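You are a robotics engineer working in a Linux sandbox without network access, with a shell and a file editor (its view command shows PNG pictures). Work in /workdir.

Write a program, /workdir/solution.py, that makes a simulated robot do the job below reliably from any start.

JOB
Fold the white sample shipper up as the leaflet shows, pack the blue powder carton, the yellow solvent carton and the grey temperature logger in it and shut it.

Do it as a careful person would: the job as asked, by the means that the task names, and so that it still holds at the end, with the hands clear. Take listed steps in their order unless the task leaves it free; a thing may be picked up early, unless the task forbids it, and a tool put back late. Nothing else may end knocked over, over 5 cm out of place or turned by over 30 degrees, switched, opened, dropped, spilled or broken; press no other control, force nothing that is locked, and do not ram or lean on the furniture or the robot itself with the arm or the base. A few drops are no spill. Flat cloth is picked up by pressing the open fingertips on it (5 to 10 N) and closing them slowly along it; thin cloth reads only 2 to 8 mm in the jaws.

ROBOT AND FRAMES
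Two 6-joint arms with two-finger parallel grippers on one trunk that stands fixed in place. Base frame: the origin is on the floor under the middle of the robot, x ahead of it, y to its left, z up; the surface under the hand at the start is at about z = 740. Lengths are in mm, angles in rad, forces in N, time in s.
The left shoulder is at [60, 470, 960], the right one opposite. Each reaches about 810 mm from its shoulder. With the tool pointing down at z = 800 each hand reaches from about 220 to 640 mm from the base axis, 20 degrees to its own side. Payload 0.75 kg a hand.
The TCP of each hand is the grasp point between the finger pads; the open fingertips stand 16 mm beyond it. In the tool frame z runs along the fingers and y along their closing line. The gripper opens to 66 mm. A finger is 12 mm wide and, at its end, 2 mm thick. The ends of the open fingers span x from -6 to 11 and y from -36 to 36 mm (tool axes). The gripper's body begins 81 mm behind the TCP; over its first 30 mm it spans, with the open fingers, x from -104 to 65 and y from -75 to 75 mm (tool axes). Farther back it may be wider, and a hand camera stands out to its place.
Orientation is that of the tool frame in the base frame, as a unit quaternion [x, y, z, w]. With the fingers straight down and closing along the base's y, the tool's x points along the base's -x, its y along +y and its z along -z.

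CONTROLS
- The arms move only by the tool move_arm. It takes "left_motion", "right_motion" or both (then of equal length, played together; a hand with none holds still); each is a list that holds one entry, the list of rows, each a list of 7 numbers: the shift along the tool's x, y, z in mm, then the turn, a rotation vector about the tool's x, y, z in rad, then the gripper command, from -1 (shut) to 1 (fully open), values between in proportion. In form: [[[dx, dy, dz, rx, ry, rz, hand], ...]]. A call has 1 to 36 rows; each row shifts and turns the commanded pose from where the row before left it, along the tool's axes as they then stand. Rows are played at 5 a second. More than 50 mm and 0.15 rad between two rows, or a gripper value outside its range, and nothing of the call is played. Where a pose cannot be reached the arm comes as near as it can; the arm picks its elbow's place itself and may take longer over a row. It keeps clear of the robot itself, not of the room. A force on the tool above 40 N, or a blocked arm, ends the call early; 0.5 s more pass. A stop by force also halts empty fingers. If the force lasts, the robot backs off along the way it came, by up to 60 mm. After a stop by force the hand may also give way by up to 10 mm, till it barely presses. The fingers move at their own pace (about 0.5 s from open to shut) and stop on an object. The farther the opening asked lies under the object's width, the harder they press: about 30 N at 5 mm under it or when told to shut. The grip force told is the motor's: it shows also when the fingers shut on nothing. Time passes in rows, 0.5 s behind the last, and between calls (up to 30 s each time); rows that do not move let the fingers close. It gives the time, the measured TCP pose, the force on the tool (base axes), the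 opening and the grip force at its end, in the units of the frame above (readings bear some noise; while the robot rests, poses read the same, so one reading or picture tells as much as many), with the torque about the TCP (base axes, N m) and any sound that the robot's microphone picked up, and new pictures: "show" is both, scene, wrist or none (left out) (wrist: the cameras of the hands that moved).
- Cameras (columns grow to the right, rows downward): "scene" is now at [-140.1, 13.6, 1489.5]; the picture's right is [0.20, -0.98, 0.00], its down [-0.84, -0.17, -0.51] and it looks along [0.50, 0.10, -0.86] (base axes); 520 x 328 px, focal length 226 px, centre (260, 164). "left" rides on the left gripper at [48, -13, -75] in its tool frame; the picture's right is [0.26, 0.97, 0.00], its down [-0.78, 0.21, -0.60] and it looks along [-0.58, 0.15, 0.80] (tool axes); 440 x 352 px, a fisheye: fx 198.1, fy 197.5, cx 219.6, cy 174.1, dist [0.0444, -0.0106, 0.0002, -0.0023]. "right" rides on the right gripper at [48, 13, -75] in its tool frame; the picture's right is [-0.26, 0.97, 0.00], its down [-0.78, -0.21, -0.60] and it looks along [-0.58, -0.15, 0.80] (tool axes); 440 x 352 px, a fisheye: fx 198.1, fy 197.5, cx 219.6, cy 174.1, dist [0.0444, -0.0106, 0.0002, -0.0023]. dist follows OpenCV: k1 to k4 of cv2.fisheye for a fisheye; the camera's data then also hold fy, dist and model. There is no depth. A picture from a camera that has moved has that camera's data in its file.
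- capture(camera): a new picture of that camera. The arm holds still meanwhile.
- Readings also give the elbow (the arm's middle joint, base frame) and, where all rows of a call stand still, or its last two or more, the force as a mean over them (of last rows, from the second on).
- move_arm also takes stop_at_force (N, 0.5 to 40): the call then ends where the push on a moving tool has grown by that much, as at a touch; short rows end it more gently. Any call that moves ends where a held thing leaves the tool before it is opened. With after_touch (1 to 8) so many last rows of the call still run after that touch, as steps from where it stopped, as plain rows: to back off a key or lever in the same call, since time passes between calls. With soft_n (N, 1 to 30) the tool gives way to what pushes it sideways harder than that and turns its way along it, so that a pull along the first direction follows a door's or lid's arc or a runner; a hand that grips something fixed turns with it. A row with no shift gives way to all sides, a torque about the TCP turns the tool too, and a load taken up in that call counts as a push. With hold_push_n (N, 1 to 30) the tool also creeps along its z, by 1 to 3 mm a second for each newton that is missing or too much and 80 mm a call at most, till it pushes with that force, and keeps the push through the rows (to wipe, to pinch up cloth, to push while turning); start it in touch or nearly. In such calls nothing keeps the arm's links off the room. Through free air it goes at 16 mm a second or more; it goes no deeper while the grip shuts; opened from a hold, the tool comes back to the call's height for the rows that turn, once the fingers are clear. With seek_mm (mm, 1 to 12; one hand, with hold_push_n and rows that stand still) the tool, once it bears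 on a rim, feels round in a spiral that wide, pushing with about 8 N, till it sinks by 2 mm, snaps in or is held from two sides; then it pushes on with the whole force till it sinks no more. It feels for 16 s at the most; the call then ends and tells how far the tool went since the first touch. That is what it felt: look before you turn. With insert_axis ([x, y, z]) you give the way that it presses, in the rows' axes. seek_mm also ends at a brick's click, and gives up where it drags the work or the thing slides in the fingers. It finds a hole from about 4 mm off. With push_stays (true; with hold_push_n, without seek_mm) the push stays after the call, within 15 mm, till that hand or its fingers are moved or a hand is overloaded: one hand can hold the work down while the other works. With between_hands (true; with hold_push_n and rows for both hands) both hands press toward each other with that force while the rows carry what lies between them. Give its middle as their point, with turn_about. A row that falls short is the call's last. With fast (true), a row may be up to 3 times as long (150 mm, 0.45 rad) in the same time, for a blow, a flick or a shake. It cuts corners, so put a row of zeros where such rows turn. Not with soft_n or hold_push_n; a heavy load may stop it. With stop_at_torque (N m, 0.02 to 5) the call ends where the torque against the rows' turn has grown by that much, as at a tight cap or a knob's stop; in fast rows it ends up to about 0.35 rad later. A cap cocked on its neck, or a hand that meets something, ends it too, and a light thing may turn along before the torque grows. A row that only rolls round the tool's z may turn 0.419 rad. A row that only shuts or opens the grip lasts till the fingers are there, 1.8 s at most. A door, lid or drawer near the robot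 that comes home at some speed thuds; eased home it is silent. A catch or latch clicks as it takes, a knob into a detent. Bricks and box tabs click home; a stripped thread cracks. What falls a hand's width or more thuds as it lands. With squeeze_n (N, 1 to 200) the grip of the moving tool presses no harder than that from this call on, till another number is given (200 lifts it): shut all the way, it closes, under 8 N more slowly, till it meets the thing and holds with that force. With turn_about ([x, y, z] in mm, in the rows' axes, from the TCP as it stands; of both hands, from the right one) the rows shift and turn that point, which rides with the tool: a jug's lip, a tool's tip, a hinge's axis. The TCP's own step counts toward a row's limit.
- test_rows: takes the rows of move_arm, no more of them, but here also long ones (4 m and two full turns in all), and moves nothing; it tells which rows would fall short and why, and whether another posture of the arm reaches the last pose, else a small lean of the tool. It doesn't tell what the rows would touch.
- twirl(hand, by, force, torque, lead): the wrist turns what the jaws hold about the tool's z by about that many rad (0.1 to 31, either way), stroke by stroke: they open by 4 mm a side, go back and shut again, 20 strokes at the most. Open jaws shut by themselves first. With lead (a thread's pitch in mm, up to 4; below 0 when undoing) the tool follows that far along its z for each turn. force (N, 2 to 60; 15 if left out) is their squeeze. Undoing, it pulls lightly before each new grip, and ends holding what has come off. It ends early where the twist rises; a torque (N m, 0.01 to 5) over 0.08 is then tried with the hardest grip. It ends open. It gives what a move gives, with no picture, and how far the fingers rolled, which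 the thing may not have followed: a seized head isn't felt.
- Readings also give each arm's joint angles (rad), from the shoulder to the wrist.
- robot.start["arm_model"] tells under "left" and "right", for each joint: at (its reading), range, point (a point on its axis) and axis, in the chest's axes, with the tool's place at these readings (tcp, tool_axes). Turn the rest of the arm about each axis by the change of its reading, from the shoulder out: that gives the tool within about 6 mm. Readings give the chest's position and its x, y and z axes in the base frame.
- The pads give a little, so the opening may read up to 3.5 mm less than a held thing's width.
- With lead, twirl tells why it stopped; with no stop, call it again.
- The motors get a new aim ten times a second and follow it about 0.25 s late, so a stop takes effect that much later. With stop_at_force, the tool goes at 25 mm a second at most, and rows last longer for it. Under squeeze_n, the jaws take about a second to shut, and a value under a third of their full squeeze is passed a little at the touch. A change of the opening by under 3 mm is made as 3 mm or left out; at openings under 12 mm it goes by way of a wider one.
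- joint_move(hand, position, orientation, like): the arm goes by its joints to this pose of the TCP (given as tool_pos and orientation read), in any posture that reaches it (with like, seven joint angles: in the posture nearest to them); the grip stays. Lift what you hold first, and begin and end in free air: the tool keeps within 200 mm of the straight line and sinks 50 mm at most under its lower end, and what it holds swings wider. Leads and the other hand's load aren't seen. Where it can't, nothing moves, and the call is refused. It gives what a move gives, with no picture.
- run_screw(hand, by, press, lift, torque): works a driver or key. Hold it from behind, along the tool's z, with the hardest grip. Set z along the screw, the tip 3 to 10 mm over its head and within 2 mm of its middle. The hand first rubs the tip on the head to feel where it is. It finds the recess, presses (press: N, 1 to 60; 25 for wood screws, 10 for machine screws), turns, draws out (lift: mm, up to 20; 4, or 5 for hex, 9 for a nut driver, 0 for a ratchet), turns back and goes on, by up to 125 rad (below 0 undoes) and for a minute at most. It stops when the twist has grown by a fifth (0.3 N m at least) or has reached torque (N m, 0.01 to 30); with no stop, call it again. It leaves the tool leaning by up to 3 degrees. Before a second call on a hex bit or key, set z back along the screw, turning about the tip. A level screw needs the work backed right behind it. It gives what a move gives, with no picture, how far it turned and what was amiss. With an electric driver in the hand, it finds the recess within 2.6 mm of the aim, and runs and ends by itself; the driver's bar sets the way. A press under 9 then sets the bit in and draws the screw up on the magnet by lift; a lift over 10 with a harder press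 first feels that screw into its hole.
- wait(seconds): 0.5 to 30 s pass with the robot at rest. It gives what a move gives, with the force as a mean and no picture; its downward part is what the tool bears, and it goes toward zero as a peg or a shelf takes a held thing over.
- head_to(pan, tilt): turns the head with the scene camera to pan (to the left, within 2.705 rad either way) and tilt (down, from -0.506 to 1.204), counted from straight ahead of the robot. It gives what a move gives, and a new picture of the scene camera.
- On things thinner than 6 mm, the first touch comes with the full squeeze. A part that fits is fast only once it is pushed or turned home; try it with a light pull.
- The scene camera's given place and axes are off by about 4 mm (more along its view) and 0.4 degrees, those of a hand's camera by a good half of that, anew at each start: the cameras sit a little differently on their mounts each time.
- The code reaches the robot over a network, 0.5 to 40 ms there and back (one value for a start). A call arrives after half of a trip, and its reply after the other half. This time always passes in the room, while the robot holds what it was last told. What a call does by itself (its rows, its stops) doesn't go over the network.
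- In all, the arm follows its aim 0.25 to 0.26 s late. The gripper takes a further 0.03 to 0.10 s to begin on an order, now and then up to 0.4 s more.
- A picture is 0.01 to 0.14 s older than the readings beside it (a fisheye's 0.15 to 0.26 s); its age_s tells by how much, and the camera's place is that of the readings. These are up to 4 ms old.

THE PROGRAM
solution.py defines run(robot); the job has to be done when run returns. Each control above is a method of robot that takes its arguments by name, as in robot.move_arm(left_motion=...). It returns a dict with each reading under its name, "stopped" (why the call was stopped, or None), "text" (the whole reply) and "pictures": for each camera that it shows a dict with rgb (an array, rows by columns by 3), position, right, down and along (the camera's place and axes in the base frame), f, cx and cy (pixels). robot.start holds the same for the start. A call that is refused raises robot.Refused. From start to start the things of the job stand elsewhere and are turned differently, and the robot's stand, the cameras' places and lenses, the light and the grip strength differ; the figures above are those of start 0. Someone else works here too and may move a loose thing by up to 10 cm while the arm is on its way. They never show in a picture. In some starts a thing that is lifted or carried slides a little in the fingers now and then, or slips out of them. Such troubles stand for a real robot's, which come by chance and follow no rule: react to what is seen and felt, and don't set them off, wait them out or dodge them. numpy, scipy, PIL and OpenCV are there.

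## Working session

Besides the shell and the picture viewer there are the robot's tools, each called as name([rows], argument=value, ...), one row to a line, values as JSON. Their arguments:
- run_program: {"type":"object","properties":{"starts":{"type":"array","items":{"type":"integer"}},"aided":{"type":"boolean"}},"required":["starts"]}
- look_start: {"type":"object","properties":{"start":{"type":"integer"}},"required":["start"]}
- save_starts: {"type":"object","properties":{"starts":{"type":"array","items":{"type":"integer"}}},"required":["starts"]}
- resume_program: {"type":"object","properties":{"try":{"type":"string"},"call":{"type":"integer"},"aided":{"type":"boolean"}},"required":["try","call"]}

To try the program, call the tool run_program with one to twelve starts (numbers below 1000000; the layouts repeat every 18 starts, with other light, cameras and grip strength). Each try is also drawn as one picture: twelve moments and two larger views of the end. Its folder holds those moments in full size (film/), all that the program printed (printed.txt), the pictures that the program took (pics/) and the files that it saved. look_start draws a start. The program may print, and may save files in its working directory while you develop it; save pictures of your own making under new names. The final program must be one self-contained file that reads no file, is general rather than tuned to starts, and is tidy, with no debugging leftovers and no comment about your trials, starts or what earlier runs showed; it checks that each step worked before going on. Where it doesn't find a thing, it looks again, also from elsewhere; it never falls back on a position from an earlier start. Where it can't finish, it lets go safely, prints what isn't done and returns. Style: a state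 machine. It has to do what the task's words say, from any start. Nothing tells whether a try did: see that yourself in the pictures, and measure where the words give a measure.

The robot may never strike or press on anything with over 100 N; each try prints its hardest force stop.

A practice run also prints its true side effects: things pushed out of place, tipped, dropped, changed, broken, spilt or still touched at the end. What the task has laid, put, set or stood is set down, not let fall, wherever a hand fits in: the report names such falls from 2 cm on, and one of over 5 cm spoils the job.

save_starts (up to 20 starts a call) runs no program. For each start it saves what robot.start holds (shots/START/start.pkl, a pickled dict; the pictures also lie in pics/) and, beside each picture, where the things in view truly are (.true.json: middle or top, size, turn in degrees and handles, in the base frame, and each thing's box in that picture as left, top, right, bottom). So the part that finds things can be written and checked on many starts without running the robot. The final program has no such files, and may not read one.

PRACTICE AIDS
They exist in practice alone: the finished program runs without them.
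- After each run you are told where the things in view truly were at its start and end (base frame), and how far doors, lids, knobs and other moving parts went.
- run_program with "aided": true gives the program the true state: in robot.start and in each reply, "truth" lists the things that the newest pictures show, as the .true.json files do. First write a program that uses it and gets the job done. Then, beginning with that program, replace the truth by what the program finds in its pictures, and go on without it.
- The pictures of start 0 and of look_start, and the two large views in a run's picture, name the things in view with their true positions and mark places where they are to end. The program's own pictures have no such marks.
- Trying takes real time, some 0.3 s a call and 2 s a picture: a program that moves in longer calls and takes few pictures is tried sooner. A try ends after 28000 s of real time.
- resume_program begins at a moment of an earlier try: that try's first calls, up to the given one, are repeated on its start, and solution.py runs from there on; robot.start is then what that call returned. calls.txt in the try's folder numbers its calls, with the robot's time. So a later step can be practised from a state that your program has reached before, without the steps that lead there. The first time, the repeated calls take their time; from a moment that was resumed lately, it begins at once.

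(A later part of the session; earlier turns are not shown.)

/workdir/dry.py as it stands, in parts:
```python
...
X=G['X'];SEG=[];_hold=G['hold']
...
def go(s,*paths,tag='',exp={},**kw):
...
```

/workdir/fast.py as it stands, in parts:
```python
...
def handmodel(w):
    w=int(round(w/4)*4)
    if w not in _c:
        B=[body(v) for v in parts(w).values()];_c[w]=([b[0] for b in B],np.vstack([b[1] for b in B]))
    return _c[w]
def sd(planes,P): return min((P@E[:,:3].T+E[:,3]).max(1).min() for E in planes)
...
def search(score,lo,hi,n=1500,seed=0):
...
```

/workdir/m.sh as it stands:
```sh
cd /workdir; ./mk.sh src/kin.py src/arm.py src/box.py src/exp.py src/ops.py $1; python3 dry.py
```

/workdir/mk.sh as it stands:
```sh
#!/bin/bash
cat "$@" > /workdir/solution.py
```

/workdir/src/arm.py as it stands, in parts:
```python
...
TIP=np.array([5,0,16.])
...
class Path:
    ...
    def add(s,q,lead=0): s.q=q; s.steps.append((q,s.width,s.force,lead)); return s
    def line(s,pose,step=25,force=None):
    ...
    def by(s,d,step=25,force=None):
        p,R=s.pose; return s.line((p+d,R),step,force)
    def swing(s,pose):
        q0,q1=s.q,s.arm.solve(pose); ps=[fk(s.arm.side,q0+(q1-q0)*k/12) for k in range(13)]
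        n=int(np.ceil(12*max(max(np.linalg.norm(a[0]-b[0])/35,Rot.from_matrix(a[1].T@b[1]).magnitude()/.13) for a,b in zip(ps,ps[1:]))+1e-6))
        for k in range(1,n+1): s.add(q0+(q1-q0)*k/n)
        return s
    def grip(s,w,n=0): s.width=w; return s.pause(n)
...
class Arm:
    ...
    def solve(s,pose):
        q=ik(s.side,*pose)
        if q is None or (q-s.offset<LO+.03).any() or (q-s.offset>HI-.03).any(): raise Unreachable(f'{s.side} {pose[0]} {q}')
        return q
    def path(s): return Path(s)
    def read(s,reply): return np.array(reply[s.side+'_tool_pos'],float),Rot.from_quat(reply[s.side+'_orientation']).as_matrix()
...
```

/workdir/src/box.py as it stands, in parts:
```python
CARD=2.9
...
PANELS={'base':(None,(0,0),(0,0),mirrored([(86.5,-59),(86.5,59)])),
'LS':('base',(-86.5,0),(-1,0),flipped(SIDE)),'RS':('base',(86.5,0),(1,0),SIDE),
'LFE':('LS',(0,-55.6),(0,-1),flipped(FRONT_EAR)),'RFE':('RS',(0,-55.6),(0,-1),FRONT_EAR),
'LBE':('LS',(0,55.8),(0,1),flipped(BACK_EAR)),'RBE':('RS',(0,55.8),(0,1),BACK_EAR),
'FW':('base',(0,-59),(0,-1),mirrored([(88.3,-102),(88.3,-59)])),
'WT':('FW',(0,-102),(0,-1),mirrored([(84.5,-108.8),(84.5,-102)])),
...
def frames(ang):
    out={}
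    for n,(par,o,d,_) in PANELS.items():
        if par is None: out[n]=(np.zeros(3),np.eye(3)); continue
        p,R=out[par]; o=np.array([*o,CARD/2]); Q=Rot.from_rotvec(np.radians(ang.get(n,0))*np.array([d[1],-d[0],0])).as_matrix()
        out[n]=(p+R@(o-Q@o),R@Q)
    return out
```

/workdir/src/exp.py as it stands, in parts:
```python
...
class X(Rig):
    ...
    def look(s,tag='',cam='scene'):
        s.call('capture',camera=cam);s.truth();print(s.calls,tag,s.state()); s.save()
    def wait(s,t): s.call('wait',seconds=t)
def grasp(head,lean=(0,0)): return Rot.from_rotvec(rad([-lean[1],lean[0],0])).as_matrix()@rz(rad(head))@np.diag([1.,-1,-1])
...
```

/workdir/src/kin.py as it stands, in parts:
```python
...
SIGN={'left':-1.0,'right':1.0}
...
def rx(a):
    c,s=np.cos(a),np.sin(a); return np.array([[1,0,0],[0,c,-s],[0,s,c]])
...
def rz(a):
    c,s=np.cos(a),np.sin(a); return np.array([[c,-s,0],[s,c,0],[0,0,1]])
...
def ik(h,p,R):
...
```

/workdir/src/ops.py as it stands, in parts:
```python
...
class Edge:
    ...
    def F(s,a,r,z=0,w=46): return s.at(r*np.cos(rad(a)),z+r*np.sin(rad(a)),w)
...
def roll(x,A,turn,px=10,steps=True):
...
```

```bash
cd /workdir
cat > plan.py <<'E'
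"""margins of two-hand poses around the box, and a search over their parameters"""
import sys;sys.path.insert(0,'/workdir/src')
from kin import *
from box import *
from fast import *
rad=np.radians;TIP=np.array([5,0,16.])
np.set_printoptions(precision=1,suppress=True,linewidth=200,legacy='1.25')
class B:
    def __init__(s,x,y,yaw,tilt=0,**ang):
        s.ang=ang;Q=rx(rad(tilt));e=np.array([0,-60.45,0]);s.R=rz(rad(yaw))@Q;s.p=np.array([x,y,740.])+rz(rad(yaw))@(e-Q@e);s.F=frames(ang)
    def fr(s,n): p,R=s.F[n];return s.p+s.R@p,s.R@R
    def pinch(s,n,pt,way,flip,back=0):
        p,R=s.fr(n);z=np.array([np.cos(rad(way)),np.sin(rad(way)),0]);y=np.array([0,0,flip*1.]);T=R@np.array([np.cross(y,z),y,z]).T
        return p+R@([*pt,CARD/2]-back*z)-T@TIP,T
    def P(s,p,head,lean=(0,0),y=0):
        R=s.R@Rot.from_rotvec(rad([-lean[1],lean[0],0])).as_matrix()@rz(rad(head))@np.diag([1.,-1,-1]);return s.p+s.R@np.array(p,float)-R@[5,y,16],R
    def pts(s,skip=()):
        out=[]
        for n in PANELS:
            if n in skip: continue
            p,R=s.fr(n);out.append(PP[n]@R.T+p)
        return np.vstack(out)
def edgepts(poly):
    P=np.array(poly,float);return np.array([[*(a+(b-a)*k),1.45] for a,b in zip(P,np.roll(P,-1,0)) for k in np.arange(0,1,1/np.ceil(np.linalg.norm(b-a)/9))])
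PP={n:edgepts(v[3]) for n,v in PANELS.items()}
def arm_margins(h,pose,w):
    p,R=pose;wr=p-R[:,2]*199.7;d=np.linalg.norm(wr-[60,-470*SIGN[h],960]);q=ik(h,p,R)
    if q is None: return {h[0]+'reach':598-d},None
    Q=handmodel(w)[1]@R.T+p;far=(Q-p)@R[:,2]<-50
    t=dict(reach=598-d,near=d-220,q5=min(q[4]-.12,2.15-q[4])*200,q6=(3.05-abs(q[5]))*150,q4=(3.05-abs(q[3]))*150,low=Q[far,2].min()-740,plate=np.maximum(Q[:,0]-190,Q[:,2]-835).min(),
      leaf=np.maximum(600-Q[:,0],10-Q[:,1]).min()+20)
    return {h[0]+k:v for k,v in t.items()},q
def margins(states):
    """states: list of (box, {hand:(pose,width,skip)})"""
    out={};prev={}
    def put(k,v): out[k]=min(out.get(k,999),v)
    for b,H in states:
        for h,(pose,w,skip) in H.items():
            t,q=arm_margins(h,pose,w)
            for k,v in t.items(): put(k,v)
            if q is not None:
                if h in prev and abs(q-prev[h]).max()>2.5: put(h[0]+'flip',-50)
                prev[h]=q
            if skip is not None: put(h[0]+'box',25+4*sd(handmodel(w)[0],(b.pts(skip)-pose[0])@pose[1]))
        if len(H)==2:
            (a,wa,_),(c,wc,_)=H.values();put('hands',sd(handmodel(wa)[0],(handmodel(wc)[1]@c[1].T+c[0]-a[0])@a[1]))
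    return out
def best(f,lo,hi,n=300,pen=lambda v:0,show=2):
    res=search(lambda v:min(margins(f(v)).values())-pen(v),lo,hi,n)
    for s,v in res[:show]: print(s,v,{k:round(u) for k,u in sorted(margins(f(v)).items(),key=lambda t:t[1])[:6]})
    return res[0]
E
cat > p1.py <<'E'
from plan import *
T=dict(LS=89,RS=89,LFE=90,RFE=90,LBE=90,RBE=90,FW=90,WT=90,IW=90)
def holder(b,hp,px,lean): return b.P([px,-55.6,20],hp,(lean,0)),12,None
job=sys.argv[1]
for flip in (1,-1):
  for hp in (0,180):
    print(job,'flip',flip,'holder head',hp)
    def f(v):
        S=[]
        if job in('LW','RW'):
            s=-1 if job=='LW' else 1
            for a,bk in ((0,30),(0,0),(40,0),(80,0),(115,0),(150,0)):
                b=B(*v[:3],**T,BW=v[5],**{job:a});S.append((b,{'left':(b.pinch(job,(s*106,176),-90-s*45,flip,bk),4,(job,)),'right':holder(b,hp,v[3],v[4])}))
        if job=='FL':
            for a,bk in ((0,30),(0,0),(40,0),(80,0),(115,0)):
                b=B(*v[:3],**T,BW=v[5],LW=90,RW=90,FL=a);S.append((b,{'left':(b.pinch(job,(-52,230),-v[6],flip,bk),4,(job,)),'right':holder(b,hp,v[3],v[4])}))
        return S
    best(f,[340,-60,-50,-50,-20,45,0],[430,160,50,50,20,70,90],100,show=1)
E
(python3 p1.py LW; python3 p1.py FL) > tmp/o1.txt & python3 p1.py RW; wait; cat tmp/o1.txt
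```

```text
RW flip 1 holder head 0
LW flip 1 holder head 0
FL flip 1 holder head 0Traceback (most recent call last):
Traceback (most recent call last):
  File "/workdir/p1.py", line 18, in <module>
    best(f,[340,-60,-50,-50,-20,45,0],[430,160,50,50,20,70,90],100,show=1)
    ~~~~^^^^^^^^^^^^^^^^^^^^^^^^^^^^^^^^^^^^^^^^^^^^^^^^^^^^^^^^^^^^^^^^^^
  File "/workdir/plan.py", line 49, in best
    res=search(lambda v:min(margins(f(v)).values())-pen(v),lo,hi,n)
  File "/workdir/fast.py", line 23, in search
    C=sorted(((score(v),tuple(v)) for v in lo+(hi-lo)*rng.random((n,len(lo)))),reverse=True)[:4];out=[]
      ~~~~~~^^^^^^^^^^^^^^^^^^^^^^^^^^^^^^^^^^^^^^^^^^^^^^^^^^^^^^^^^^^^^^^^^^^^^^^^^^^^^^^^
  File "/workdir/fast.py", line 23, in <genexpr>
    C=sorted(((score(v),tuple(v)) for v in lo+(hi-lo)*rng.random((n,len(lo)))),reverse=True)[:4];out=[]
               ~~~~~^^^
  File "/workdir/plan.py", line 49, in <lambda>
    res=search(lambda v:min(margins(f(v)).values())-pen(v),lo,hi,n)
                                    ~^^^
  File "/workdir/p1.py", line 13, in f
    b=B(*v[:3],**T,BW=v[5],**{job:a});S.append((b,{'left':(b.pinch(job,(s*106,176),-90-s*45,flip,bk),4,(job,)),'right':holder(b,hp,v[3],v[4])}))
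  File "/workdir/plan.py", line 10, in __init__
    s.ang=ang;Q=rx(rad(tilt));e=np.array([0,-60.45,0]);s.R=rz(rad(yaw))@Q;s.p=np.array([x,y,740.])+rz(rad(yaw))@(e-Q@e);s.F=frames(ang)
                                                                                                                            ~~~~~~^^^^^
  File "/workdir/src/box.py", line 23, in frames
    if par is None: out[n]=(np.zeros(3),np.eye(3)); continue
                            ^^
NameError: name 'np' is not defined. Did you mean: 'n'?
  File "/workdir/p1.py", line 18, in <module>
    best(f,[340,-60,-50,-50,-20,45,0],[430,160,50,50,20,70,90],100,show=1)
    ~~~~^^^^^^^^^^^^^^^^^^^^^^^^^^^^^^^^^^^^^^^^^^^^^^^^^^^^^^^^^^^^^^^^^^
  File "/workdir/plan.py", line 49, in best
    res=search(lambda v:min(margins(f(v)).values())-pen(v),lo,hi,n)
  File "/workdir/fast.py", line 23, in search
    C=sorted(((score(v),tuple(v)) for v in lo+(hi-lo)*rng.random((n,len(lo)))),reverse=True)[:4];out=[]
      ~~~~~~^^^^^^^^^^^^^^^^^^^^^^^^^^^^^^^^^^^^^^^^^^^^^^^^^^^^^^^^^^^^^^^^^^^^^^^^^^^^^^^^
  File "/workdir/fast.py", line 23, in <genexpr>
    C=sorted(((score(v),tuple(v)) for v in lo+(hi-lo)*rng.random((n,len(lo)))),reverse=True)[:4];out=[]
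               ~~~~~^^^
  File "/workdir/plan.py", line 49, in <lambda>
    res=search(lambda v:min(margins(f(v)).values())-pen(v),lo,hi,n)
                                    ~^^^
  File "/workdir/p1.py", line 13, in f
    b=B(*v[:3],**T,BW=v[5],**{job:a});S.append((b,{'left':(b.pinch(job,(s*106,176),-90-s*45,flip,bk),4,(job,)),'right':holder(b,hp,v[3],v[4])}))
  File "/workdir/plan.py", line 10, in __init__
    s.ang=ang;Q=rx(rad(tilt));e=np.array([0,-60.45,0]);s.R=rz(rad(yaw))@Q;s.p=np.array([x,y,740.])+rz(rad(yaw))@(e-Q@e);s.F=frames(ang)
                                                                                                                            ~~~~~~^^^^^
  File "/workdir/src/box.py", line 23, in frames
    if par is None: out[n]=(np.zeros(3),np.eye(3)); continue
                            ^^
NameError: name 'np' is not defined. Did you mean: 'n'?
Traceback (most recent call last):
  File "/workdir/p1.py", line 18, in <module>
    best(f,[340,-60,-50,-50,-20,45,0],[430,160,50,50,20,70,90],100,show=1)
    ~~~~^^^^^^^^^^^^^^^^^^^^^^^^^^^^^^^^^^^^^^^^^^^^^^^^^^^^^^^^^^^^^^^^^^
  File "/workdir/plan.py", line 49, in best
    res=search(lambda v:min(margins(f(v)).values())-pen(v),lo,hi,n)
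  File "/workdir/fast.py", line 23, in search
    C=sorted(((score(v),tuple(v)) for v in lo+(hi-lo)*rng.random((n,len(lo)))),reverse=True)[:4];out=[]
      ~~~~~~^^^^^^^^^^^^^^^^^^^^^^^^^^^^^^^^^^^^^^^^^^^^^^^^^^^^^^^^^^^^^^^^^^^^^^^^^^^^^^^^
  File "/workdir/fast.py", line 23, in <genexpr>
    C=sorted(((score(v),tuple(v)) for v in lo+(hi-lo)*rng.random((n,len(lo)))),reverse=True)[:4];out=[]
               ~~~~~^^^
  File "/workdir/plan.py", line 49, in <lambda>
    res=search(lambda v:min(margins(f(v)).values())-pen(v),lo,hi,n)
                                    ~^^^
  File "/workdir/p1.py", line 16, in f
    b=B(*v[:3],**T,BW=v[5],LW=90,RW=90,FL=a);S.append((b,{'left':(b.pinch(job,(-52,230),-v[6],flip,bk),4,(job,)),'right':holder(b,hp,v[3],v[4])}))
  File "/workdir/plan.py", line 10, in __init__
    s.ang=ang;Q=rx(rad(tilt));e=np.array([0,-60.45,0]);s.R=rz(rad(yaw))@Q;s.p=np.array([x,y,740.])+rz(rad(yaw))@(e-Q@e);s.F=frames(ang)
                                                                                                                            ~~~~~~^^^^^
  File "/workdir/src/box.py", line 23, in frames
    if par is None: out[n]=(np.zeros(3),np.eye(3)); continue
                            ^^
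NameError: name 'np' is not defined. Did you mean: 'n'?
```

```bash
cd /workdir && sed -i "s/^from box import \*/exec(open('\/workdir\/src\/box.py').read())/" plan.py && export OMP_NUM_THREADS=1 && time ( (python3 p1.py LW) > tmp/o1.txt 2>&1 & (python3 p1.py RW; python3 p1.py FL) 2>&1 | tail -20; wait; cat tmp/o1.txt)
```

```text
RW flip 1 holder head 0
0.9 [366.  78.  19. -37.   1.  50.  52.] {'lq6': 0, 'lbox': 6, 'rreach': 35, 'lleaf': 41, 'rplate': 51, 'hands': 58}
RW flip 1 holder head 180
0.9 [366.  78.  19. -37.   1.  50.  52.] {'lq6': 0, 'lbox': 6, 'rreach': 28, 'lleaf': 41, 'hands': 50, 'lplate': 62}
RW flip -1 holder head 0
-15.2 [353.   4.  37.  -7.  15.  56.  64.] {'lbox': -15, 'hands': 3, 'rreach': 16, 'rq6': 23, 'lplate': 40, 'rlow': 83}
RW flip -1 holder head 180
-15.2 [353.   4.  37.  -7.  15.  56.  64.] {'lbox': -15, 'hands': 4, 'rreach': 7, 'lplate': 40, 'rlow': 81, 'lleaf': 87}
FL flip 1 holder head 0
12.1 [428.  13. -24.  19.  -1.  49.   6.] {'lbox': 12, 'lplate': 20, 'lq4': 25, 'lnear': 31, 'llow': 38, 'rreach': 42}
FL flip 1 holder head 180
12.1 [428.  13. -24.  19.  -1.  49.   6.] {'lbox': 12, 'lplate': 20, 'lq4': 25, 'lnear': 31, 'llow': 38, 'rreach': 39}
FL flip -1 holder head 0
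14.4 [398. -36.   4.  24.  20.  66.  16.] {'lbox': 14, 'lplate': 14, 'rreach': 17, 'lq6': 22, 'llow': 63, 'hands': 76}
FL flip -1 holder head 180
28.1 [357.  30. -50.  50.  20.  57.  62.] {'lbox': 28, 'hands': 29, 'lplate': 32, 'llow': 68, 'lleaf': 70, 'rlow': 76}
LW flip 1 holder head 0
-15.2 [354.   0.  34.   4.  18.  55.  72.] {'lbox': -15, 'lplate': -8, 'rreach': 1, 'hands': 17, 'rq6': 29, 'rlow': 80}
LW flip 1 holder head 180
-15.2 [354.   0.  34.   4.  18.  55.  72.] {'lbox': -15, 'rreach': -8, 'lplate': -8, 'hands': 28, 'lreach': 83, 'llow': 87}
LW flip -1 holder head 0
6.3 [356.  34. -43.  17. -16.  56.  63.] {'lflip': -50, 'lbox': 6, 'lq5': 11, 'lreach': 13, 'rplate': 24, 'hands': 35}
LW flip -1 holder head 180
6.3 [356.  34. -43.  17. -16.  56.  63.] {'lflip': -50, 'lbox': 6, 'lq5': 11, 'lreach': 13, 'hands': 34, 'lnear': 42}
real	0m36.751s
user	0m56.620s
sys	0m0.080s
```

```bash
cd /workdir && cat > p1.py <<'E'
from plan import *
T=dict(LS=89,RS=89,LFE=90,RFE=90,LBE=90,RBE=90,FW=90,WT=90,IW=90)
def holder(b,hp,px,lean): return b.P([px,-55.6,20],hp,(lean,0)),12,None
job=sys.argv[1]
for flip in (1,-1):
  for hp in (0,180):
    print(job,'flip',flip,'holder head',hp)
    def f(v):
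        S=[]
        if job in('LW','RW'):
            s=-1 if job=='LW' else 1
            for a,bk in ((0,30),(0,0),(30,0),(60,0),(90,0),(120,0),(152,0)):
                b=B(*v[:3],**T,BW=v[5],**{job:a});S.append((b,{'left':(b.pinch(job,(s*109,181),-90-s*28,flip,bk),4,(job,'FL','LID')),'right':holder(b,hp,v[3],v[4])}))
        return S
    best(f,[340,-60,-50,-50,-20,45],[430,160,50,50,20,90],200,show=2)
E
export OMP_NUM_THREADS=1 && time ( (python3 p1.py LW) > tmp/o1.txt 2>&1 & (python3 p1.py RW) 2>&1 | tail -20; wait; cat tmp/o1.txt)
```

```text
RW flip 1 holder head 0
24.0 [340.  95.  -2. -11.  -0.  45.] {'lleaf': 22, 'rreach': 24, 'lq5': 26, 'lq6': 27, 'rplate': 38, 'hands': 75}
21.6 [370. 116.   4. -50.  -7.  45.] {'lq5': 21, 'rreach': 24, 'lleaf': 24, 'rplate': 24, 'lq6': 27, 'lnear': 73}
RW flip 1 holder head 180
20.9 [369. 143.  27. -42. -16.  51.] {'lq6': 20, 'rreach': 22, 'lq5': 24, 'lnear': 29, 'lplate': 56, 'rplate': 78}
19.5 [375. 111.   4. -47.  -8.  45.] {'lleaf': 19, 'lq5': 20, 'rreach': 22, 'lq6': 25, 'rplate': 66, 'lnear': 80}
RW flip -1 holder head 0
63.4 [378.  50.  29. -16. -14.  55.] {'lplate': 64, 'hands': 64, 'rplate': 64, 'lleaf': 67, 'rq6': 74, 'rreach': 79}
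62.8 [382.  54.  28. -22. -10.  53.] {'lleaf': 62, 'lplate': 63, 'rreach': 66, 'hands': 67, 'rplate': 69, 'lq5': 69}
RW flip -1 holder head 180
67.8 [422.  20.  36. -44.  -7.  48.] {'rreach': 67, 'lleaf': 67, 'lplate': 69, 'hands': 72, 'lq5': 80, 'rlow': 88}
60.4 [373.  -2.  24.  -4. -12.  50.] {'lleaf': 58, 'lplate': 61, 'hands': 61, 'lq5': 64, 'rlow': 85, 'rreach': 101}
LW flip 1 holder head 0
37.5 [396. -23.   2.  43.   3.  60.] {'lq5': 36, 'lplate': 39, 'hands': 39, 'rreach': 46, 'lnear': 80, 'rlow': 90}
34.2 [425. -19.   6. -12. -12.  56.] {'hands': 33, 'lplate': 35, 'lq5': 36, 'lnear': 76, 'rlow': 83, 'rplate': 88}
LW flip 1 holder head 180
39.2 [392. -48.   0.  37.   2.  61.] {'lq5': 37, 'lplate': 40, 'hands': 41, 'rreach': 69, 'lreach': 69, 'rlow': 90}
33.0 [416. -11.   5.  21. -20.  55.] {'lplate': 32, 'lq5': 35, 'hands': 36, 'lnear': 57, 'rlow': 79, 'rreach': 91}
LW flip -1 holder head 0
66.5 [381.  17. -29.   3.   5.  48.] {'lnear': 66, 'lreach': 67, 'lleaf': 68, 'rreach': 68, 'lq5': 68, 'rplate': 70}
66.2 [376.   6. -29.  44. -10.  45.] {'lleaf': 66, 'lnear': 66, 'lreach': 67, 'rplate': 69, 'lq5': 74, 'hands': 76}
LW flip -1 holder head 180
72.5 [354.  29. -35.  13.  -2.  46.] {'lleaf': 72, 'lreach': 73, 'hands': 73, 'lnear': 74, 'rreach': 75, 'rplate': 77}
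71.6 [354.  29. -35.  32. -14.  48.] {'lnear': 72, 'rreach': 73, 'hands': 73, 'lreach': 73, 'rplate': 75, 'lleaf': 77}
real	0m22.657s
user	0m44.929s
sys	0m0.048s
```

```bash
cd /workdir && cat > p2.py <<'E'
from plan import *
T=dict(LS=89,RS=89,LFE=90,RFE=90,LBE=90,RBE=90,FW=90,WT=90,IW=90)
def holder(b,hp,px=0,lean=0): return b.P([px,-55.6,20],hp,(lean,0)),12,None
job=sys.argv[1]
for hp in (0,180):
    print(job,'holder head',hp)
    def f(v):
        S=[]
        if job=='raise':
            for t,a,w,bk in ((v[3],0,40,40),(v[3],0,40,0),(v[3]/2,25,4,0),(0,50,4,0),(0,70,4,0),(0,92,4,0)):
                b=B(*v[:3],t,**T,BW=a);S.append((b,{'left':(b.pinch('LW',(-109,181),-62,-1,bk),w,('LW','FL','LID')),'right':holder(b,hp)}))
        if job=='FL':
            for a,bk in ((0,30),(0,0),(30,0),(60,0),(90,0),(115,0)):
                b=B(*v[:3],**T,BW=v[3],LW=90,RW=90,FL=a);S.append((b,{'left':(b.pinch(job,(v[5],232),-v[4],-1,bk),4,(job,)),'right':holder(b,hp)}))
        return S
    if job=='raise': best(f,[360,-20,-40,15],[400,60,-20,35],100)
    if job=='FL': best(f,[360,-20,-45,45,0,-55],[400,60,-10,60,80,-20],200)
E
export OMP_NUM_THREADS=1 && time ( (python3 p2.py raise) > tmp/o1.txt 2>&1 & (python3 p2.py FL) 2>&1 | tail -20; wait; cat tmp/o1.txt)
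```

```text
FL holder head 0
3.2 [397.   6. -34.  45.  49. -46.] {'hands': 2, 'lbox': 13, 'lq5': 26, 'lplate': 45, 'llow': 68, 'rreach': 70}
2.1 [369.  52. -27.  45.  51. -55.] {'lflip': -50, 'hands': 2, 'lbox': 5, 'lq5': 10, 'lplate': 37, 'rplate': 47}
FL holder head 180
19.8 [394. -11. -44.  45.  49. -43.] {'lbox': 20, 'hands': 20, 'lq5': 25, 'lleaf': 37, 'lplate': 50, 'llow': 68}
19.3 [395.  32. -33.  46.  49. -43.] {'hands': 19, 'lbox': 20, 'lq5': 25, 'lplate': 44, 'rreach': 50, 'llow': 68}
raise holder head 0
44.4 [400.  -5. -32.  21.] {'hands': 44, 'lq5': 45, 'llow': 47, 'rplate': 48, 'rq5': 63, 'rlow': 75}
44.4 [400. -16. -33.  22.] {'hands': 44, 'rplate': 45, 'lq5': 48, 'llow': 52, 'rq5': 52, 'rlow': 73}
raise holder head 180
55.8 [398.  17. -37.  23.] {'hands': 56, 'llow': 58, 'rq5': 58, 'rreach': 61, 'lq5': 64, 'rlow': 72}
55.8 [396.  22. -38.  24.] {'rq5': 54, 'hands': 56, 'rreach': 58, 'llow': 64, 'lq5': 68, 'rlow': 71}
real	0m10.292s
user	0m19.059s
sys	0m0.049s
```

```bash
cd /workdir && cat > src/ops2.py <<'E'
def bframe(x,name,ang,tilt=0):
    Q=rx(rad(tilt));e=np.array([0,-60.45,0]);Rb=rz(rad(x.yaw));p,R=frames(ang)[name]
    return x.o+Rb@(e+Q@(p-e)),Rb@Q@R
def pinch(x,name,pt,way,flip,ang,back=0,tilt=0):
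    p,R=bframe(x,name,ang,tilt);z=np.array([np.cos(rad(way)),np.sin(rad(way)),0]);y=np.array([0,0,flip*1.]);T=R@np.array([np.cross(y,z),y,z]).T
    return p+R@([*pt,CARD/2]-back*z)-T@TIP,T
def wall(x,z=20,tilt=0,px=0):
    p,R=bframe(x,'base',{},tilt);T=R@grasp(180);return p+R@[px,-55.6,z]-T@TIP,T
def take_wall(x,A): x.go(A.path().grip(36).swing(wall(x,80)).line(wall(x),12).grip(0,4),squeeze_n=200,show='both',tag='grab')
def move_box(x,A,o,yaw):
    x.o=np.array([*o,740.]);x.yaw=yaw;x.go(A.path().line(wall(x),10),show='both',tag='shift')
def twist(x,A,name,pt,way,flip,ang,top,w=30,back=45,start=True,hold=8):
    G=lambda b,bk=0:pinch(x,name,pt,way,flip,{**ang,name:b},bk)
    if start: x.go(A.path().grip(w).swing(G(0,back)).line(G(0),12).grip(0,4),show='both',tag=name,squeeze_n=200)
    p=A.path()
    for b in np.linspace(0,top,int(top/6))[1:]: p.line(G(b))
    x.go(p,show='both',exp={**ang,name:top})
    x.wait(hold);x.look()
    p=A.path()
    for b in np.linspace(top,.6*top-3,12): p.line(G(b))
    x.go(p.grip(20,3).line(G(b,back)),show='both',exp={name:.6*top})
def raise_lid(x,L,R,name,pt,way,flip,tilt=22):
    G=lambda a,t,bk=0:pinch(x,name,pt,way,flip,{'BW':a},bk,t)
    p=R.path()
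    for t in np.linspace(0,tilt,8): p.line(wall(x,tilt=t))
    x.go(p,show='both',tag='tilt')
    x.go(L.path().grip(56).swing(G(0,tilt,50)).line(G(0,tilt),12),show='both',tag='at wing')
    x.go(L.path().grip(0,5),show='both')
    p,q=L.path(),R.path()
    for k in np.linspace(0,1,16)[1:]: t=tilt*max(0,1-2*k);p.add(L.solve(G(90*k,t)));q.add(R.solve(wall(x,tilt=t)))
    x.go(p,q,show='both',tag='raised',exp={'BW':90});x.wait(6)
    p=L.path()
    for a in np.linspace(90,52,8): p.line(G(a,0))
    x.go(p,show='both',exp={'BW':52})
E
sed -i 's#src/ops.py#src/ops.py src/ops2.py#' m.sh
cat > e13.py <<'E'
def run(robot):
    x=X(robot,'034_start2/s77.pkl');L,R=x.L,x.R;x.ang.update(LFE=90)
    x.go(L.path().swing(x.P((-30,230,120),140,(0,10))))
    take_wall(x,R);move_box(x,R,(385,40),32)
    twist(x,L,'LBE',(-111.5,86),0,1,{'LS':89},152)
    twist(x,L,'RBE',(111.5,86),180,-1,{'RS':89},152)
    x.go(L.path().swing(x.P((60,300,160),180,(0,30))))
    raise_lid(x,L,R,'RW',(109,181),-118,-1)
    twist(x,L,'RW',(109,181),-118,-1,{'BW':52},152,start=False)
    x.go(L.path().by([0,0,40]).swing(pinch(x,'LID',(0,300),-90,-1,{'BW':60})))
    move_box(x,R,(395,22),-35)
    twist(x,L,'LW',(-109,181),-62,-1,{'BW':52},152,w=56)
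    twist(x,L,'FL',(-45,232),-49,-1,{'BW':50},103,w=50)
E
./m.sh e13.py 2>&1 | cut -c1-220
```

```text
78  ['l'] 7 hands (57.0, 'd405', 'rail') low 165 xmin 401 q3 1.22 q5 1.18 dq 0.12 q6 [-0.7] []
79 grab ['r'] 34 hands (999,) low 106 xmin 286 q3 1.21 q5 1.06 dq 0.12 q6 [1.3] [('r', -5.6, 'f-1', 'FW')]
80 shift ['r'] 10 hands (76.5, 'd405', 'd405') low 106 xmin 328 q3 0.69 q5 1.08 dq 0.09 q6 [0.4] [('r', -5.6, 'f-1', 'FW')]
81 LBE ['l'] 16 hands (-7.6, 'd405', 'motor') low 112 xmin 194 q3 1.41 q5 0.90 dq 0.10 q6 [0.1] [('l', -2.1, 'f-1', 'LBE'), ('r', -5.6, 'f-1', 'FW')]
82  ['l'] 48 hands (-5.4, 'eye', 'rail') low 112 xmin 195 q3 1.37 q5 0.90 dq 0.06 q6 [-2.6] [('l', -1.5, 'f+1', 'LBE'), ('r', -5.6, 'f-1', 'FW')]
85  ['l'] 17 hands (-5.2, 'eye', 'rail') low 112 xmin 198 q3 1.37 q5 0.96 dq 0.10 q6 [-1.5] [('r', -5.6, 'f-1', 'FW')]
86 RBE ['l'] 20 hands (-6.9, 'd405', 'motor') low 112 xmin 218 q3 1.48 q5 0.95 dq 0.10 q6 [-0.3] [('l', -2.1, 'f+1', 'RBE'), ('r', -5.6, 'f-1', 'FW')]
87  ['l'] 48 hands (-16.1, 'eye', 'rail') low 112 xmin 338 q3 1.28 q5 0.95 dq 0.06 q6 [2.4] [('l', -1.5, 'f+1', 'RBE'), ('r', -5.6, 'f-1', 'FW')]
90  ['l'] 17 hands (-15.4, 'eye', 'rail') low 112 xmin 341 q3 1.28 q5 1.00 dq 0.10 q6 [1.3] [('r', -5.6, 'f-1', 'FW')]
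91  ['l'] 9 hands (35.8, 'f-1', 'rail') low 180 xmin 186 q3 1.54 q5 0.64 dq 0.13 q6 [0.4] [('r', -5.6, 'f-1', 'FW')]
92 tilt ['r'] 8 hands (999,) low 81 xmin 352 q3 0.69 q5 1.14 dq 0.06 q6 [0.0] [('r', 0.8, 'f+1', 'FW')]
93 at wing ['l'] 15 hands (999,) low 50 xmin 196 q3 2.17 q5 0.71 dq 0.14 q6 [-1.0] [('r', 0.8, 'f+1', 'FW')]
94  ['l'] 5 hands (999,) low 50 xmin 325 q3 2.17 q5 1.21 dq 0.00 q6 [-1.0] [('r', 0.8, 'f+1', 'FW')]
95 raised ['l', 'r'] 15 hands (49.8, 'rail', 'd405') low 55 xmin 326 q3 0.69 q5 0.97 dq 0.23 q6 [1.0, 0.4] [('l', -1.5, 'f+1', 'RW'), ('r', -5.6, 'f-1', 'FW')]
97  ['l'] 8 hands (49.8, 'rail', 'd405') low 110 xmin 353 q3 1.04 q5 0.97 dq 0.20 q6 [-0.1] [('l', -1.5, 'f+1', 'RW'), ('r', -5.6, 'f-1', 'FW')]
98  ['l'] 48 hands (52.3, 'd405', 'motor') low 113 xmin 207 q3 1.73 q5 0.53 dq 0.08 q6 [-0.2] [('l', -5.2, 'f-1', 'FL'), ('r', -5.6, 'f-1', 'FW')]
101  ['l'] 17 hands (52.2, 'd405', 'motor') low 142 xmin 207 q3 1.74 q5 0.53 dq 0.14 q6 [-0.4] [('r', -5.6, 'f-1', 'FW')]
102  ['l'] 15 hands (999,) low 253 xmin 199 q3 1.67 q5 0.62 dq 0.12 q6 [1.2] [('r', -5.6, 'f-1', 'FW')]
103 shift ['r'] 12 hands (999,) low 106 xmin 301 q3 0.74 q5 1.12 dq 0.10 q6 [1.6] [('r', -5.6, 'f-1', 'FW')]
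104 LW ['l'] 17 hands (999,) low 115 xmin 209 q3 2.16 q5 0.64 dq 0.26 q6 [-1.1] [('l', -1.5, 'f+1', 'LW'), ('r', -5.6, 'f-1', 'FW')]
105  ['l'] 48 hands (86.2, 'eye', 'rail') low 117 xmin 305 q3 0.95 q5 0.55 dq 0.13 q6 [2.4] [('l', -7.2, 'f-1', 'FL'), ('r', -5.6, 'f-1', 'FW')]
108  ['l'] 17 hands (86.2, 'eye', 'rail') low 143 xmin 334 q3 0.95 q5 1.07 dq 0.09 q6 [1.5] [('r', -5.6, 'f-1', 'FW')]
109 FL ['l'] 24 hands (999,) low 136 xmin 336 q3 1.60 q5 0.71 dq 0.17 q6 [-1.3] [('l', -5.2, 'f-1', 'FL'), ('r', -5.6, 'f-1', 'FW')]
110  ['l'] 32 hands (24.5, 'd405', 'motor') low 90 xmin 211 q3 1.92 q5 0.14 dq 0.43 q6 [1.2] [('l', -1.5, 'f+1', 'FL'), ('r', -5.6, 'f-1', 'FW')]
113  ['l'] 17 hands (24.5, 'd405', 'motor') low 90 xmin 211 q3 1.92 q5 0.42 dq 0.07 q6 [1.0] [('r', -5.6, 'f-1', 'FW')]
```

```bash
cd /workdir && python3 - <<'E'
s=open('src/ops2.py').read()
s=s.replace("""def wall(x,z=20,tilt=0,px=0):
    p,R=bframe(x,'base',{},tilt);T=R@grasp(180);return p+R@[px,-55.6,z]-T@TIP,T
def take_wall(x,A): x.go(A.path().grip(36).swing(wall(x,80)).line(wall(x),12).grip(0,4),squeeze_n=200,show='both',tag='grab')""",
"""def wall(x,z=20,tilt=0):
    px,lean=x.ang.get('px',0),x.ang.get('lean',0);p,R=bframe(x,'base',{},tilt);T=R@grasp(180,(lean,0));return p+R@[px,-55.6,z]-T@TIP,T
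def take_wall(x,A,px=0,lean=0):
    x.ang.update(px=px,lean=lean);p=A.path()
    if A.width<10 and p.pose[0][2]<790: p.grip(30,3).by([0,0,60])
    x.go(p.grip(36).swing(wall(x,80)).line(wall(x),12).grip(0,4),squeeze_n=200,show='both',tag='grab')""")
open('src/ops2.py','w').write(s)
E
cat > e13.py <<'E'
def run(robot):
    x=X(robot,'034_start2/s77.pkl');L,R=x.L,x.R;x.ang.update(LFE=90)
    x.go(L.path().swing(x.P((-30,230,120),140,(0,10))))
    take_wall(x,R,30,15);move_box(x,R,(385,20),32)
    twist(x,L,'LBE',(-111.5,86),0,1,{'LS':89},152)
    x.go(L.path().swing(x.P((30,200,120),90,(0,10))))
    take_wall(x,R,-55,-20)
    twist(x,L,'RBE',(111.5,86),180,-1,{'RS':89},152)
    x.go(L.path().swing(x.P((90,300,160),180,(0,30))))
    take_wall(x,R)
    raise_lid(x,L,R,'RW',(109,181),-118,-1)
    twist(x,L,'RW',(109,181),-118,-1,{'BW':52},152,start=False)
    x.go(L.path().by([0,0,40]).swing(pinch(x,'LID',(0,300),-90,-1,{'BW':60})))
    move_box(x,R,(395,0),-42)
    twist(x,L,'LW',(-109,181),-62,-1,{'BW':52},152,w=56)
    twist(x,L,'FL',(-45,232),-49,-1,{'BW':46},103,w=50)
E
./m.sh e13.py 2>&1 | cut -c1-200 | sed "s/('r', -[0-9.]*, 'f.1', 'FW')//"
```

```text
78  ['l'] 7 hands (57.0, 'd405', 'rail') low 165 xmin 401 q3 1.22 q5 1.18 dq 0.12 q6 [-0.7] []
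79 grab ['r'] 34 hands (999,) low 101 xmin 288 q3 1.01 q5 1.24 dq 0.12 q6 [1.0] []
Traceback (most recent call last):
  File "/workdir/dry.py", line 34, in <module>
    G['run'](Fake("X(robot,'" in src))
    ~~~~~~~~^^^^^^^^^^^^^^^^^^^^^^^^^^
  File "<string>", line 340, in run
  File "<string>", line 313, in move_box
  File "<string>", line 51, in line
  File "<string>", line 79, in solve
Unreachable: right [436.3 -44.5 774.2] None
```

```bash
cd /workdir && sed -i 's/take_wall(x,R,30,15);move_box(x,R,(385,20),32)/take_wall(x,R,30,12);move_box(x,R,(375,-15),32)/; s/^    take_wall(x,R)$/    take_wall(x,R);move_box(x,R,(385,20),32)/' e13.py; ./m.sh e13.py 2>&1 | cut -c1-200 | sed "s/('r', -[0-9.]*, 'f.1', 'FW')//"
```

```text
78  ['l'] 7 hands (57.0, 'd405', 'rail') low 165 xmin 401 q3 1.22 q5 1.18 dq 0.12 q6 [-0.7] []
79 grab ['r'] 34 hands (999,) low 106 xmin 288 q3 1.04 q5 1.23 dq 0.12 q6 [1.1] []
Traceback (most recent call last):
  File "/workdir/dry.py", line 34, in <module>
    G['run'](Fake("X(robot,'" in src))
    ~~~~~~~~^^^^^^^^^^^^^^^^^^^^^^^^^^
  File "<string>", line 340, in run
  File "<string>", line 313, in move_box
  File "<string>", line 51, in line
  File "<string>", line 79, in solve
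Unreachable: right [434.4 -49.9 774.6] [0.8 1.2 0.5 0.1 1.6 0.4]
```

```bash
cd /workdir && sed -i "s/t=dict(reach=598-d,/t=dict(reach=598-d,q2=(1.2-q[1])*200,/" plan.py && sed -i 's/take_wall(x,R,30,12);move_box(x,R,(375,-15),32)/take_wall(x,R,35,5);move_box(x,R,(372,-32),32)/; s/(385,20),32/(385,10),32/' e13.py; ./m.sh e13.py 2>&1 | cut -c1-200 | sed "s/('r', -[0-9.]*, 'f.1', 'FW')//"
```

```text
78  ['l'] 7 hands (57.0, 'd405', 'rail') low 165 xmin 401 q3 1.22 q5 1.18 dq 0.12 q6 [-0.7] []
79 grab ['r'] 34 hands (999,) low 107 xmin 288 q3 1.10 q5 1.16 dq 0.12 q6 [1.1] []
80 shift ['r'] 10 hands (999,) low 107 xmin 366 q3 0.83 q5 1.18 dq 0.09 q6 [0.3] []
81 LBE ['l'] 18 hands (3.8, 'd405', 'motor') low 112 xmin 181 q3 1.26 q5 1.07 dq 0.09 q6 [0.2] [('l', -2.1, 'f-1', 'LBE'), ]
82  ['l'] 48 hands (19.4, 'eye', 'eye') low 112 xmin 182 q3 0.95 q5 1.07 dq 0.06 q6 [-2.5] [('l', -1.5, 'f+1', 'LBE'), ]
85  ['l'] 17 hands (19.1, 'eye', 'eye') low 112 xmin 185 q3 0.95 q5 1.14 dq 0.10 q6 [-1.4] []
86  ['l'] 12 hands (35.4, 'eye', 'rail') low 164 xmin 198 q3 1.19 q5 0.79 dq 0.11 q6 [-0.1] []
87 grab ['r'] 21 hands (86.9, 'd405', 'rail') low 81 xmin 259 q3 0.78 q5 0.42 dq 0.22 q6 [0.7] []
88 RBE ['l'] 13 hands (56.7, 'd405', 'd405') low 112 xmin 237 q3 1.26 q5 0.87 dq 0.15 q6 [-0.2] [('l', -2.1, 'f+1', 'RBE'), ]
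89  ['l'] 48 hands (30.7, 'rail', 'd405') low 112 xmin 325 q3 0.95 q5 1.06 dq 0.06 q6 [2.5] [('l', -1.5, 'f+1', 'RBE'), ]
92  ['l'] 17 hands (30.9, 'eye', 'd405') low 112 xmin 328 q3 0.95 q5 1.13 dq 0.10 q6 [1.4] []
93  ['l'] 10 hands (55.0, 'rail', 'd405') low 177 xmin 199 q3 1.26 q5 0.51 dq 0.14 q6 [0.7] []
94 grab ['r'] 19 hands (999,) low 81 xmin 259 q3 1.21 q5 0.42 dq 0.16 q6 [0.3] []
95 shift ['r'] 5 hands (999,) low 106 xmin 341 q3 0.94 q5 1.10 dq 0.07 q6 [0.3] []
96 tilt ['r'] 8 hands (999,) low 81 xmin 352 q3 0.94 q5 1.08 dq 0.07 q6 [-0.0] [('r', 0.8, 'f+1', 'FW')]
97 at wing ['l'] 17 hands (999,) low 50 xmin 205 q3 2.15 q5 0.57 dq 0.14 q6 [-1.0] [('r', 0.8, 'f+1', 'FW')]
98  ['l'] 5 hands (999,) low 50 xmin 325 q3 2.15 q5 1.18 dq 0.00 q6 [-1.0] [('r', 0.8, 'f+1', 'FW')]
99 raised ['l', 'r'] 15 hands (49.8, 'rail', 'd405') low 55 xmin 326 q3 0.91 q5 0.93 dq 0.24 q6 [1.1, 0.3] [('l', -1.5, 'f+1', 'RW'), ]
101  ['l'] 8 hands (49.8, 'rail', 'd405') low 110 xmin 353 q3 0.91 q5 0.94 dq 0.22 q6 [-0.0] [('l', -1.5, 'f+1', 'RW'), ]
102  ['l'] 48 hands (52.3, 'd405', 'motor') low 113 xmin 207 q3 1.65 q5 0.58 dq 0.07 q6 [-0.2] [('l', -5.2, 'f-1', 'FL'), ]
105  ['l'] 17 hands (52.2, 'd405', 'motor') low 142 xmin 207 q3 1.65 q5 0.58 dq 0.12 q6 [-0.3] []
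106  ['l'] 15 hands (999,) low 253 xmin 199 q3 1.58 q5 0.61 dq 0.13 q6 [1.4] []
107 shift ['r'] 13 hands (999,) low 106 xmin 298 q3 0.97 q5 1.06 dq 0.11 q6 [1.7] []
108 LW ['l'] 19 hands (999,) low 115 xmin 210 q3 1.98 q5 0.64 dq 0.21 q6 [-1.1] [('l', -1.5, 'f+1', 'LW'), ]
109  ['l'] 48 hands (86.2, 'eye', 'rail') low 117 xmin 331 q3 0.47 q5 0.65 dq 0.11 q6 [2.4] [('l', -7.2, 'f-1', 'FL'), ]
112  ['l'] 17 hands (86.2, 'eye', 'rail') low 143 xmin 358 q3 0.47 q5 1.16 dq 0.13 q6 [1.4] []
113 FL ['l'] 24 hands (999,) low 121 xmin 362 q3 1.42 q5 0.86 dq 0.16 q6 [-1.2] [('l', 7.2, 'f-1', 'FL'), ]
114  ['l'] 32 hands (33.3, 'd405', 'motor') low 91 xmin 233 q3 1.83 q5 0.17 dq 0.35 q6 [1.2] [('l', -1.5, 'f+1', 'FL'), ]
117  ['l'] 17 hands (33.3, 'd405', 'motor') low 91 xmin 233 q3 1.90 q5 0.25 dq 0.17 q6 [0.7] []
```

```bash
cd /workdir && sed -i 's/x.P((-30,230,120),140,(0,10))/x.P((-130,140,130),140,(0,0))/' e13.py; ./m.sh e13.py 2>&1 | cut -c1-200 | sed "s/('r', -[0-9.]*, 'f.1', 'FW')//" | head -5
```

```text
78  ['l'] 8 hands (32.0, 'd405', 'rail') low 167 xmin 275 q3 1.26 q5 1.10 dq 0.15 q6 [-0.3] []
79 grab ['r'] 34 hands (19.8, 'd405', 'd405') low 107 xmin 288 q3 1.10 q5 1.16 dq 0.12 q6 [1.1] []
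80 shift ['r'] 10 hands (999,) low 107 xmin 366 q3 0.83 q5 1.18 dq 0.09 q6 [0.3] []
81 LBE ['l'] 15 hands (32.9, 'd405', 'motor') low 112 xmin 181 q3 1.26 q5 1.07 dq 0.07 q6 [0.2] [('l', -2.1, 'f-1', 'LBE'), ]
82  ['l'] 48 hands (19.4, 'eye', 'eye') low 112 xmin 182 q3 0.95 q5 1.07 dq 0.06 q6 [-2.5] [('l', -1.5, 'f+1', 'LBE'), ]
```

resume_program(try="034_start2", call=77, aided=true)

```text
start 2: the program ran to its end; ended at 408 s after 44 calls; force stops 0; side effects: shipper front is still touched; shipper inner is still touched; picture: runs/035_start2/film.png
truly, at the start (base frame, mm): white sample shipper middle [431.0, 125.0, 741.0], turned -23.0 degrees; blue powder carton middle [351.0, -355.0, 755.0], turned -36.0 degrees; white sample shipper inside top [432.0, 127.0, 743.0], turned -23.0 degrees; yellow solvent carton middle [403.0, -133.0, 755.0], turned 165.0 degrees; grey temperature logger middle [309.0, -78.0, 749.0], turned -129.0 degrees; white sample shipper left front ear middle [300.0, 91.0, 741.0], turned to -0.0 degrees (shut 90.0, open 0.0); white sample shipper left side middle [332.0, 167.0, 741.0], turned to 0.0 degrees (shut 90.0, open 0.0); white sample shipper front wall middle [400.0, 51.0, 741.0], turned to -0.0 degrees (shut 90.0, open 0.0); white sample shipper wall top middle [390.0, 28.0, 741.0], turned to -0.0 degrees (shut 90.0, open 0.0); white sample shipper inner wall middle [381.0, 5.0, 741.0], turned to 0.0 degrees (shut 90.0, open 0.0); white sample shipper left back ear middle [363.0, 241.0, 741.0], turned to 0.0 degrees (shut 90.0, open 0.0); white sample shipper back wall middle [463.0, 200.0, 741.0], turned to -0.0 degrees (shut 90.0, open 0.0); white sample shipper right front ear middle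 [499.0, 7.0, 741.0], turned to -0.0 degrees (shut 90.0, open 0.0); white sample shipper right side middle [531.0, 83.0, 741.0], turned to 0.0 degrees (shut 90.0, open 0.0); white sample shipper left lid wing middle [403.0, 310.0, 741.0], turned to 0.0 degrees (shut 90.0, open 0.0); white sample shipper lid middle [492.0, 269.0, 741.0], turned to -0.0 degrees (shut 90.0, open 0.0)
truly, at the end (base frame, mm): white sample shipper middle [395.0, 4.0, 749.0], turned -42.0 degrees; blue powder carton middle [351.0, -355.0, 755.0], turned -36.0 degrees; white sample shipper inside top [396.0, 6.0, 750.0], turned -42.0 degrees; yellow solvent carton middle [453.0, -346.0, 755.0], turned -180.0 degrees; grey temperature logger middle [450.0, -278.0, 749.0], turned -180.0 degrees; white sample shipper inner wall middle [360.0, -35.0, 773.0], turned to 101.3 degrees (shut 90.0, open 0.0); white sample shipper wall top middle [359.0, -37.0, 794.0], turned to 79.2 degrees (shut 90.0, open 0.0); white sample shipper front wall middle [356.0, -40.0, 772.0], turned to 89.6 degrees (shut 90.0, open 0.0); white sample shipper left lid wing middle [417.0, 151.0, 826.0], turned to 85.0 degrees (shut 90.0, open 0.0); white sample shipper right side middle [460.0, -54.0, 768.0], turned to 88.7 degrees (shut 90.0, open 0.0); white sample shipper lid flap middle [510.0, 128.0, 863.0], turned to 59.3 degrees (shut 90.0, open 0.0); white sample shipper left side middle [331.0, 62.0, 773.0], turned to 88.9 degrees (shut 90.0, open 0.0); white sample shipper right back ear middle [479.0, 4.0, 768.0], turned to 89.8 degrees (shut 90.0, open 0.0); white sample shipper back wall middle [445.0, 60.0, 761.0], turned to 42.1 degrees (shut 90.0, open 0.0); white sample shipper lid middle [484.0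, 102.0, 811.0], turned to 0.9 degrees (shut 90.0, open 0.0); white sample shipper left back ear middle [386.0, 88.0, 771.0], turned to 89.0 degrees (shut 90.0, open 0.0)
truly, parts that move: white sample shipper left front ear turns from 90 (shut) to 0 (open) degrees: -0 at the start, -0 to 89.6 on the way, 89.6 at the end; white sample shipper left side turns from 90 (shut) to 0 (open) degrees: 0 at the start, 0 to 89.4 on the way, 88.9 at the end; white sample shipper front wall turns from 90 (shut) to 0 (open) degrees: -0 at the start, -0 to 90.5 on the way, 89.6 at the end; white sample shipper wall top turns from 90 (shut) to 0 (open) degrees: -0 at the start, -0 to 85.5 on the way, 79.2 at the end; white sample shipper inner wall turns from 90 (shut) to 0 (open) degrees: 0 at the start, 0 to 104.2 on the way, 101.3 at the end; white sample shipper left back ear turns from 90 (shut) to 0 (open) degrees: 0 at the start, -0.8 to 150.1 on the way, 89 at the end; white sample shipper back wall turns from 90 (shut) to 0 (open) degrees: -0 at the start, -1.2 to 82.6 on the way, 42.1 at the end; white sample shipper right front ear turns from 90 (shut) to 0 (open) degrees: -0 at the start, -0 to 89.6 on the way, 89.5 at the end
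 6.] w55.9 | [387.   7.] 32.0 (768.0, 22) LFE=90 LS=89 FW=90 WT=82 IW=99 LBE=89 RFE=90 RS=89 RBE=90
100   l err[ 0.5 -1.4 -1.9] F[-5.  4.  5.] w1.9 | [387.   7.] 32.0 (768.0, 22) LFE=90 LS=89 FW=90 WT=81 IW=99 LBE=89 BW=-1 RFE=90 RS=89 LID=1 RBE=90 RW=-1
101 raised  l err[ 2.   0.8 -2.5] F[-9. 20. -0.] w1.9 r err[ 2.  -3.5  0.4] F[-6. -4.  2.] w8.5 | [389.   7.] 31.0 (745.0, 2) LFE=90 LS=89 FW=90 WT=82 IW=99 LBE=89 BW=81 RFE=90 RS=89 LID=7 RBE=90 RW=-1
103   l err[-1.2 -1.3 -2.3] F[  6. -10.  -6.] w1.9 | [386.   9.] 31.0 (743.0, 1) LFE=90 LS=89 FW=90 WT=81 IW=99 LBE=89 BW=50 RFE=90 RS=89 LID=2 RBE=90
105   l err[-0.2 -0.7 -3.4] F[  0. -13.  -5.] w1.9 | [385.  11.] 30.0 (744.0, 2) LFE=90 LS=89 FW=90 WT=81 IW=99 LBE=89 BW=46 RFE=90 RS=89 LID=2 FL=-19 RBE=90 RW=148
107  | [385.  11.] 30.0 (744.0, 2) LFE=90 LS=89 FW=90 WT=81 IW=99 LBE=89 BW=46 RFE=90 RS=89 LID=1 FL=-16 RBE=90 RW=149
108   l err[ 2.1 -0.2 -1.5] F[-0. -0. -7.] w20.0 | [385.  10.] 31.0  LFE=90 LS=89 FW=90 WT=81 IW=100 LBE=89 BW=41 RFE=90 RS=89 RBE=90 RW=88
109   l err[ 0.3 -1.9 -0.3] F[  2. -11.  -0.] w20.0 
110 shift  r err[1.9 1.4 1.7] F[-1. 11. -5.] w8.1 | [395.   4.] -42.0 (744.0, 0) LFE=90 LS=89 FW=90 WT=81 IW=100 LBE=89 BW=41 RFE=90 RS=89 RBE=90 RW=88
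111 LW  l err[-0.3  0.4 -1.7] F[-9. -3.  3.] w1.9 | [395.   4.] -42.0 (745.0, 1) LFE=90 LS=89 FW=90 WT=81 IW=100 LBE=89 BW=50 RFE=90 RS=89 LID=2 RBE=90 RW=88
113   l err[-0.4  2.  -0.6] F[-25.  -3.   1.] w1.9 | [395.   4.] -42.0 (746.0, 2) LFE=90 LS=89 FW=90 WT=80 IW=100 LBE=89 BW=50 RFE=90 RS=89 LW=148 LID=2 FL=-15 RBE=90 RW=88
115  | [395.   3.] -42.0 (746.0, 3) LFE=90 LS=89 FW=90 WT=80 IW=100 LBE=89 BW=50 RFE=90 RS=89 LW=148 LID=2 FL=-15 RBE=90 RW=88
116   l err[ 2.3 -0.2 -2.5] F[-0. -1. -7.] w20.0 | [394.   4.] -42.0 (747.0, 3) LFE=90 LS=89 FW=90 WT=80 IW=100 LBE=89 BW=41 RFE=90 RS=89 LW=88 LID=1 FL=-3 RBE=90 RW=88
117 FL  l err[-0.3  1.1 -1.4] F[-11.  -2.   4.] w1.9 | [395.   5.] -42.0 (748.0, 2) LFE=90 LS=89 FW=90 WT=80 IW=100 LBE=89 BW=45 RFE=90 RS=89 LW=88 LID=1 FL=1 RBE=90 RW=88
118   l err[1.2 2.1 0.3] F[-12.   5.   6.] w1.9 | [395.   3.] -42.0 (748.0, 3) LFE=90 LS=89 FW=90 WT=79 IW=101 LBE=89 BW=43 RFE=90 RS=89 LW=85 LID=6 FL=101 RBE=90 RW=88
120  | [396.   3.] -42.0 (748.0, 3) LFE=90 LS=89 FW=90 WT=79 IW=101 LBE=89 BW=44 RFE=90 RS=89 LW=85 LID=6 FL=102 RBE=90 RW=88
121   l err[ 2.1  0.  -1.5] F[10. -1. -4.] w20.0 | [395.   4.] -42.0 (749.0, 2) LFE=90 LS=89 FW=90 WT=79 IW=101 LBE=89 BW=42 RFE=90 RS=89 LW=85 LID=1 FL=59 RBE=90 RW=88
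```

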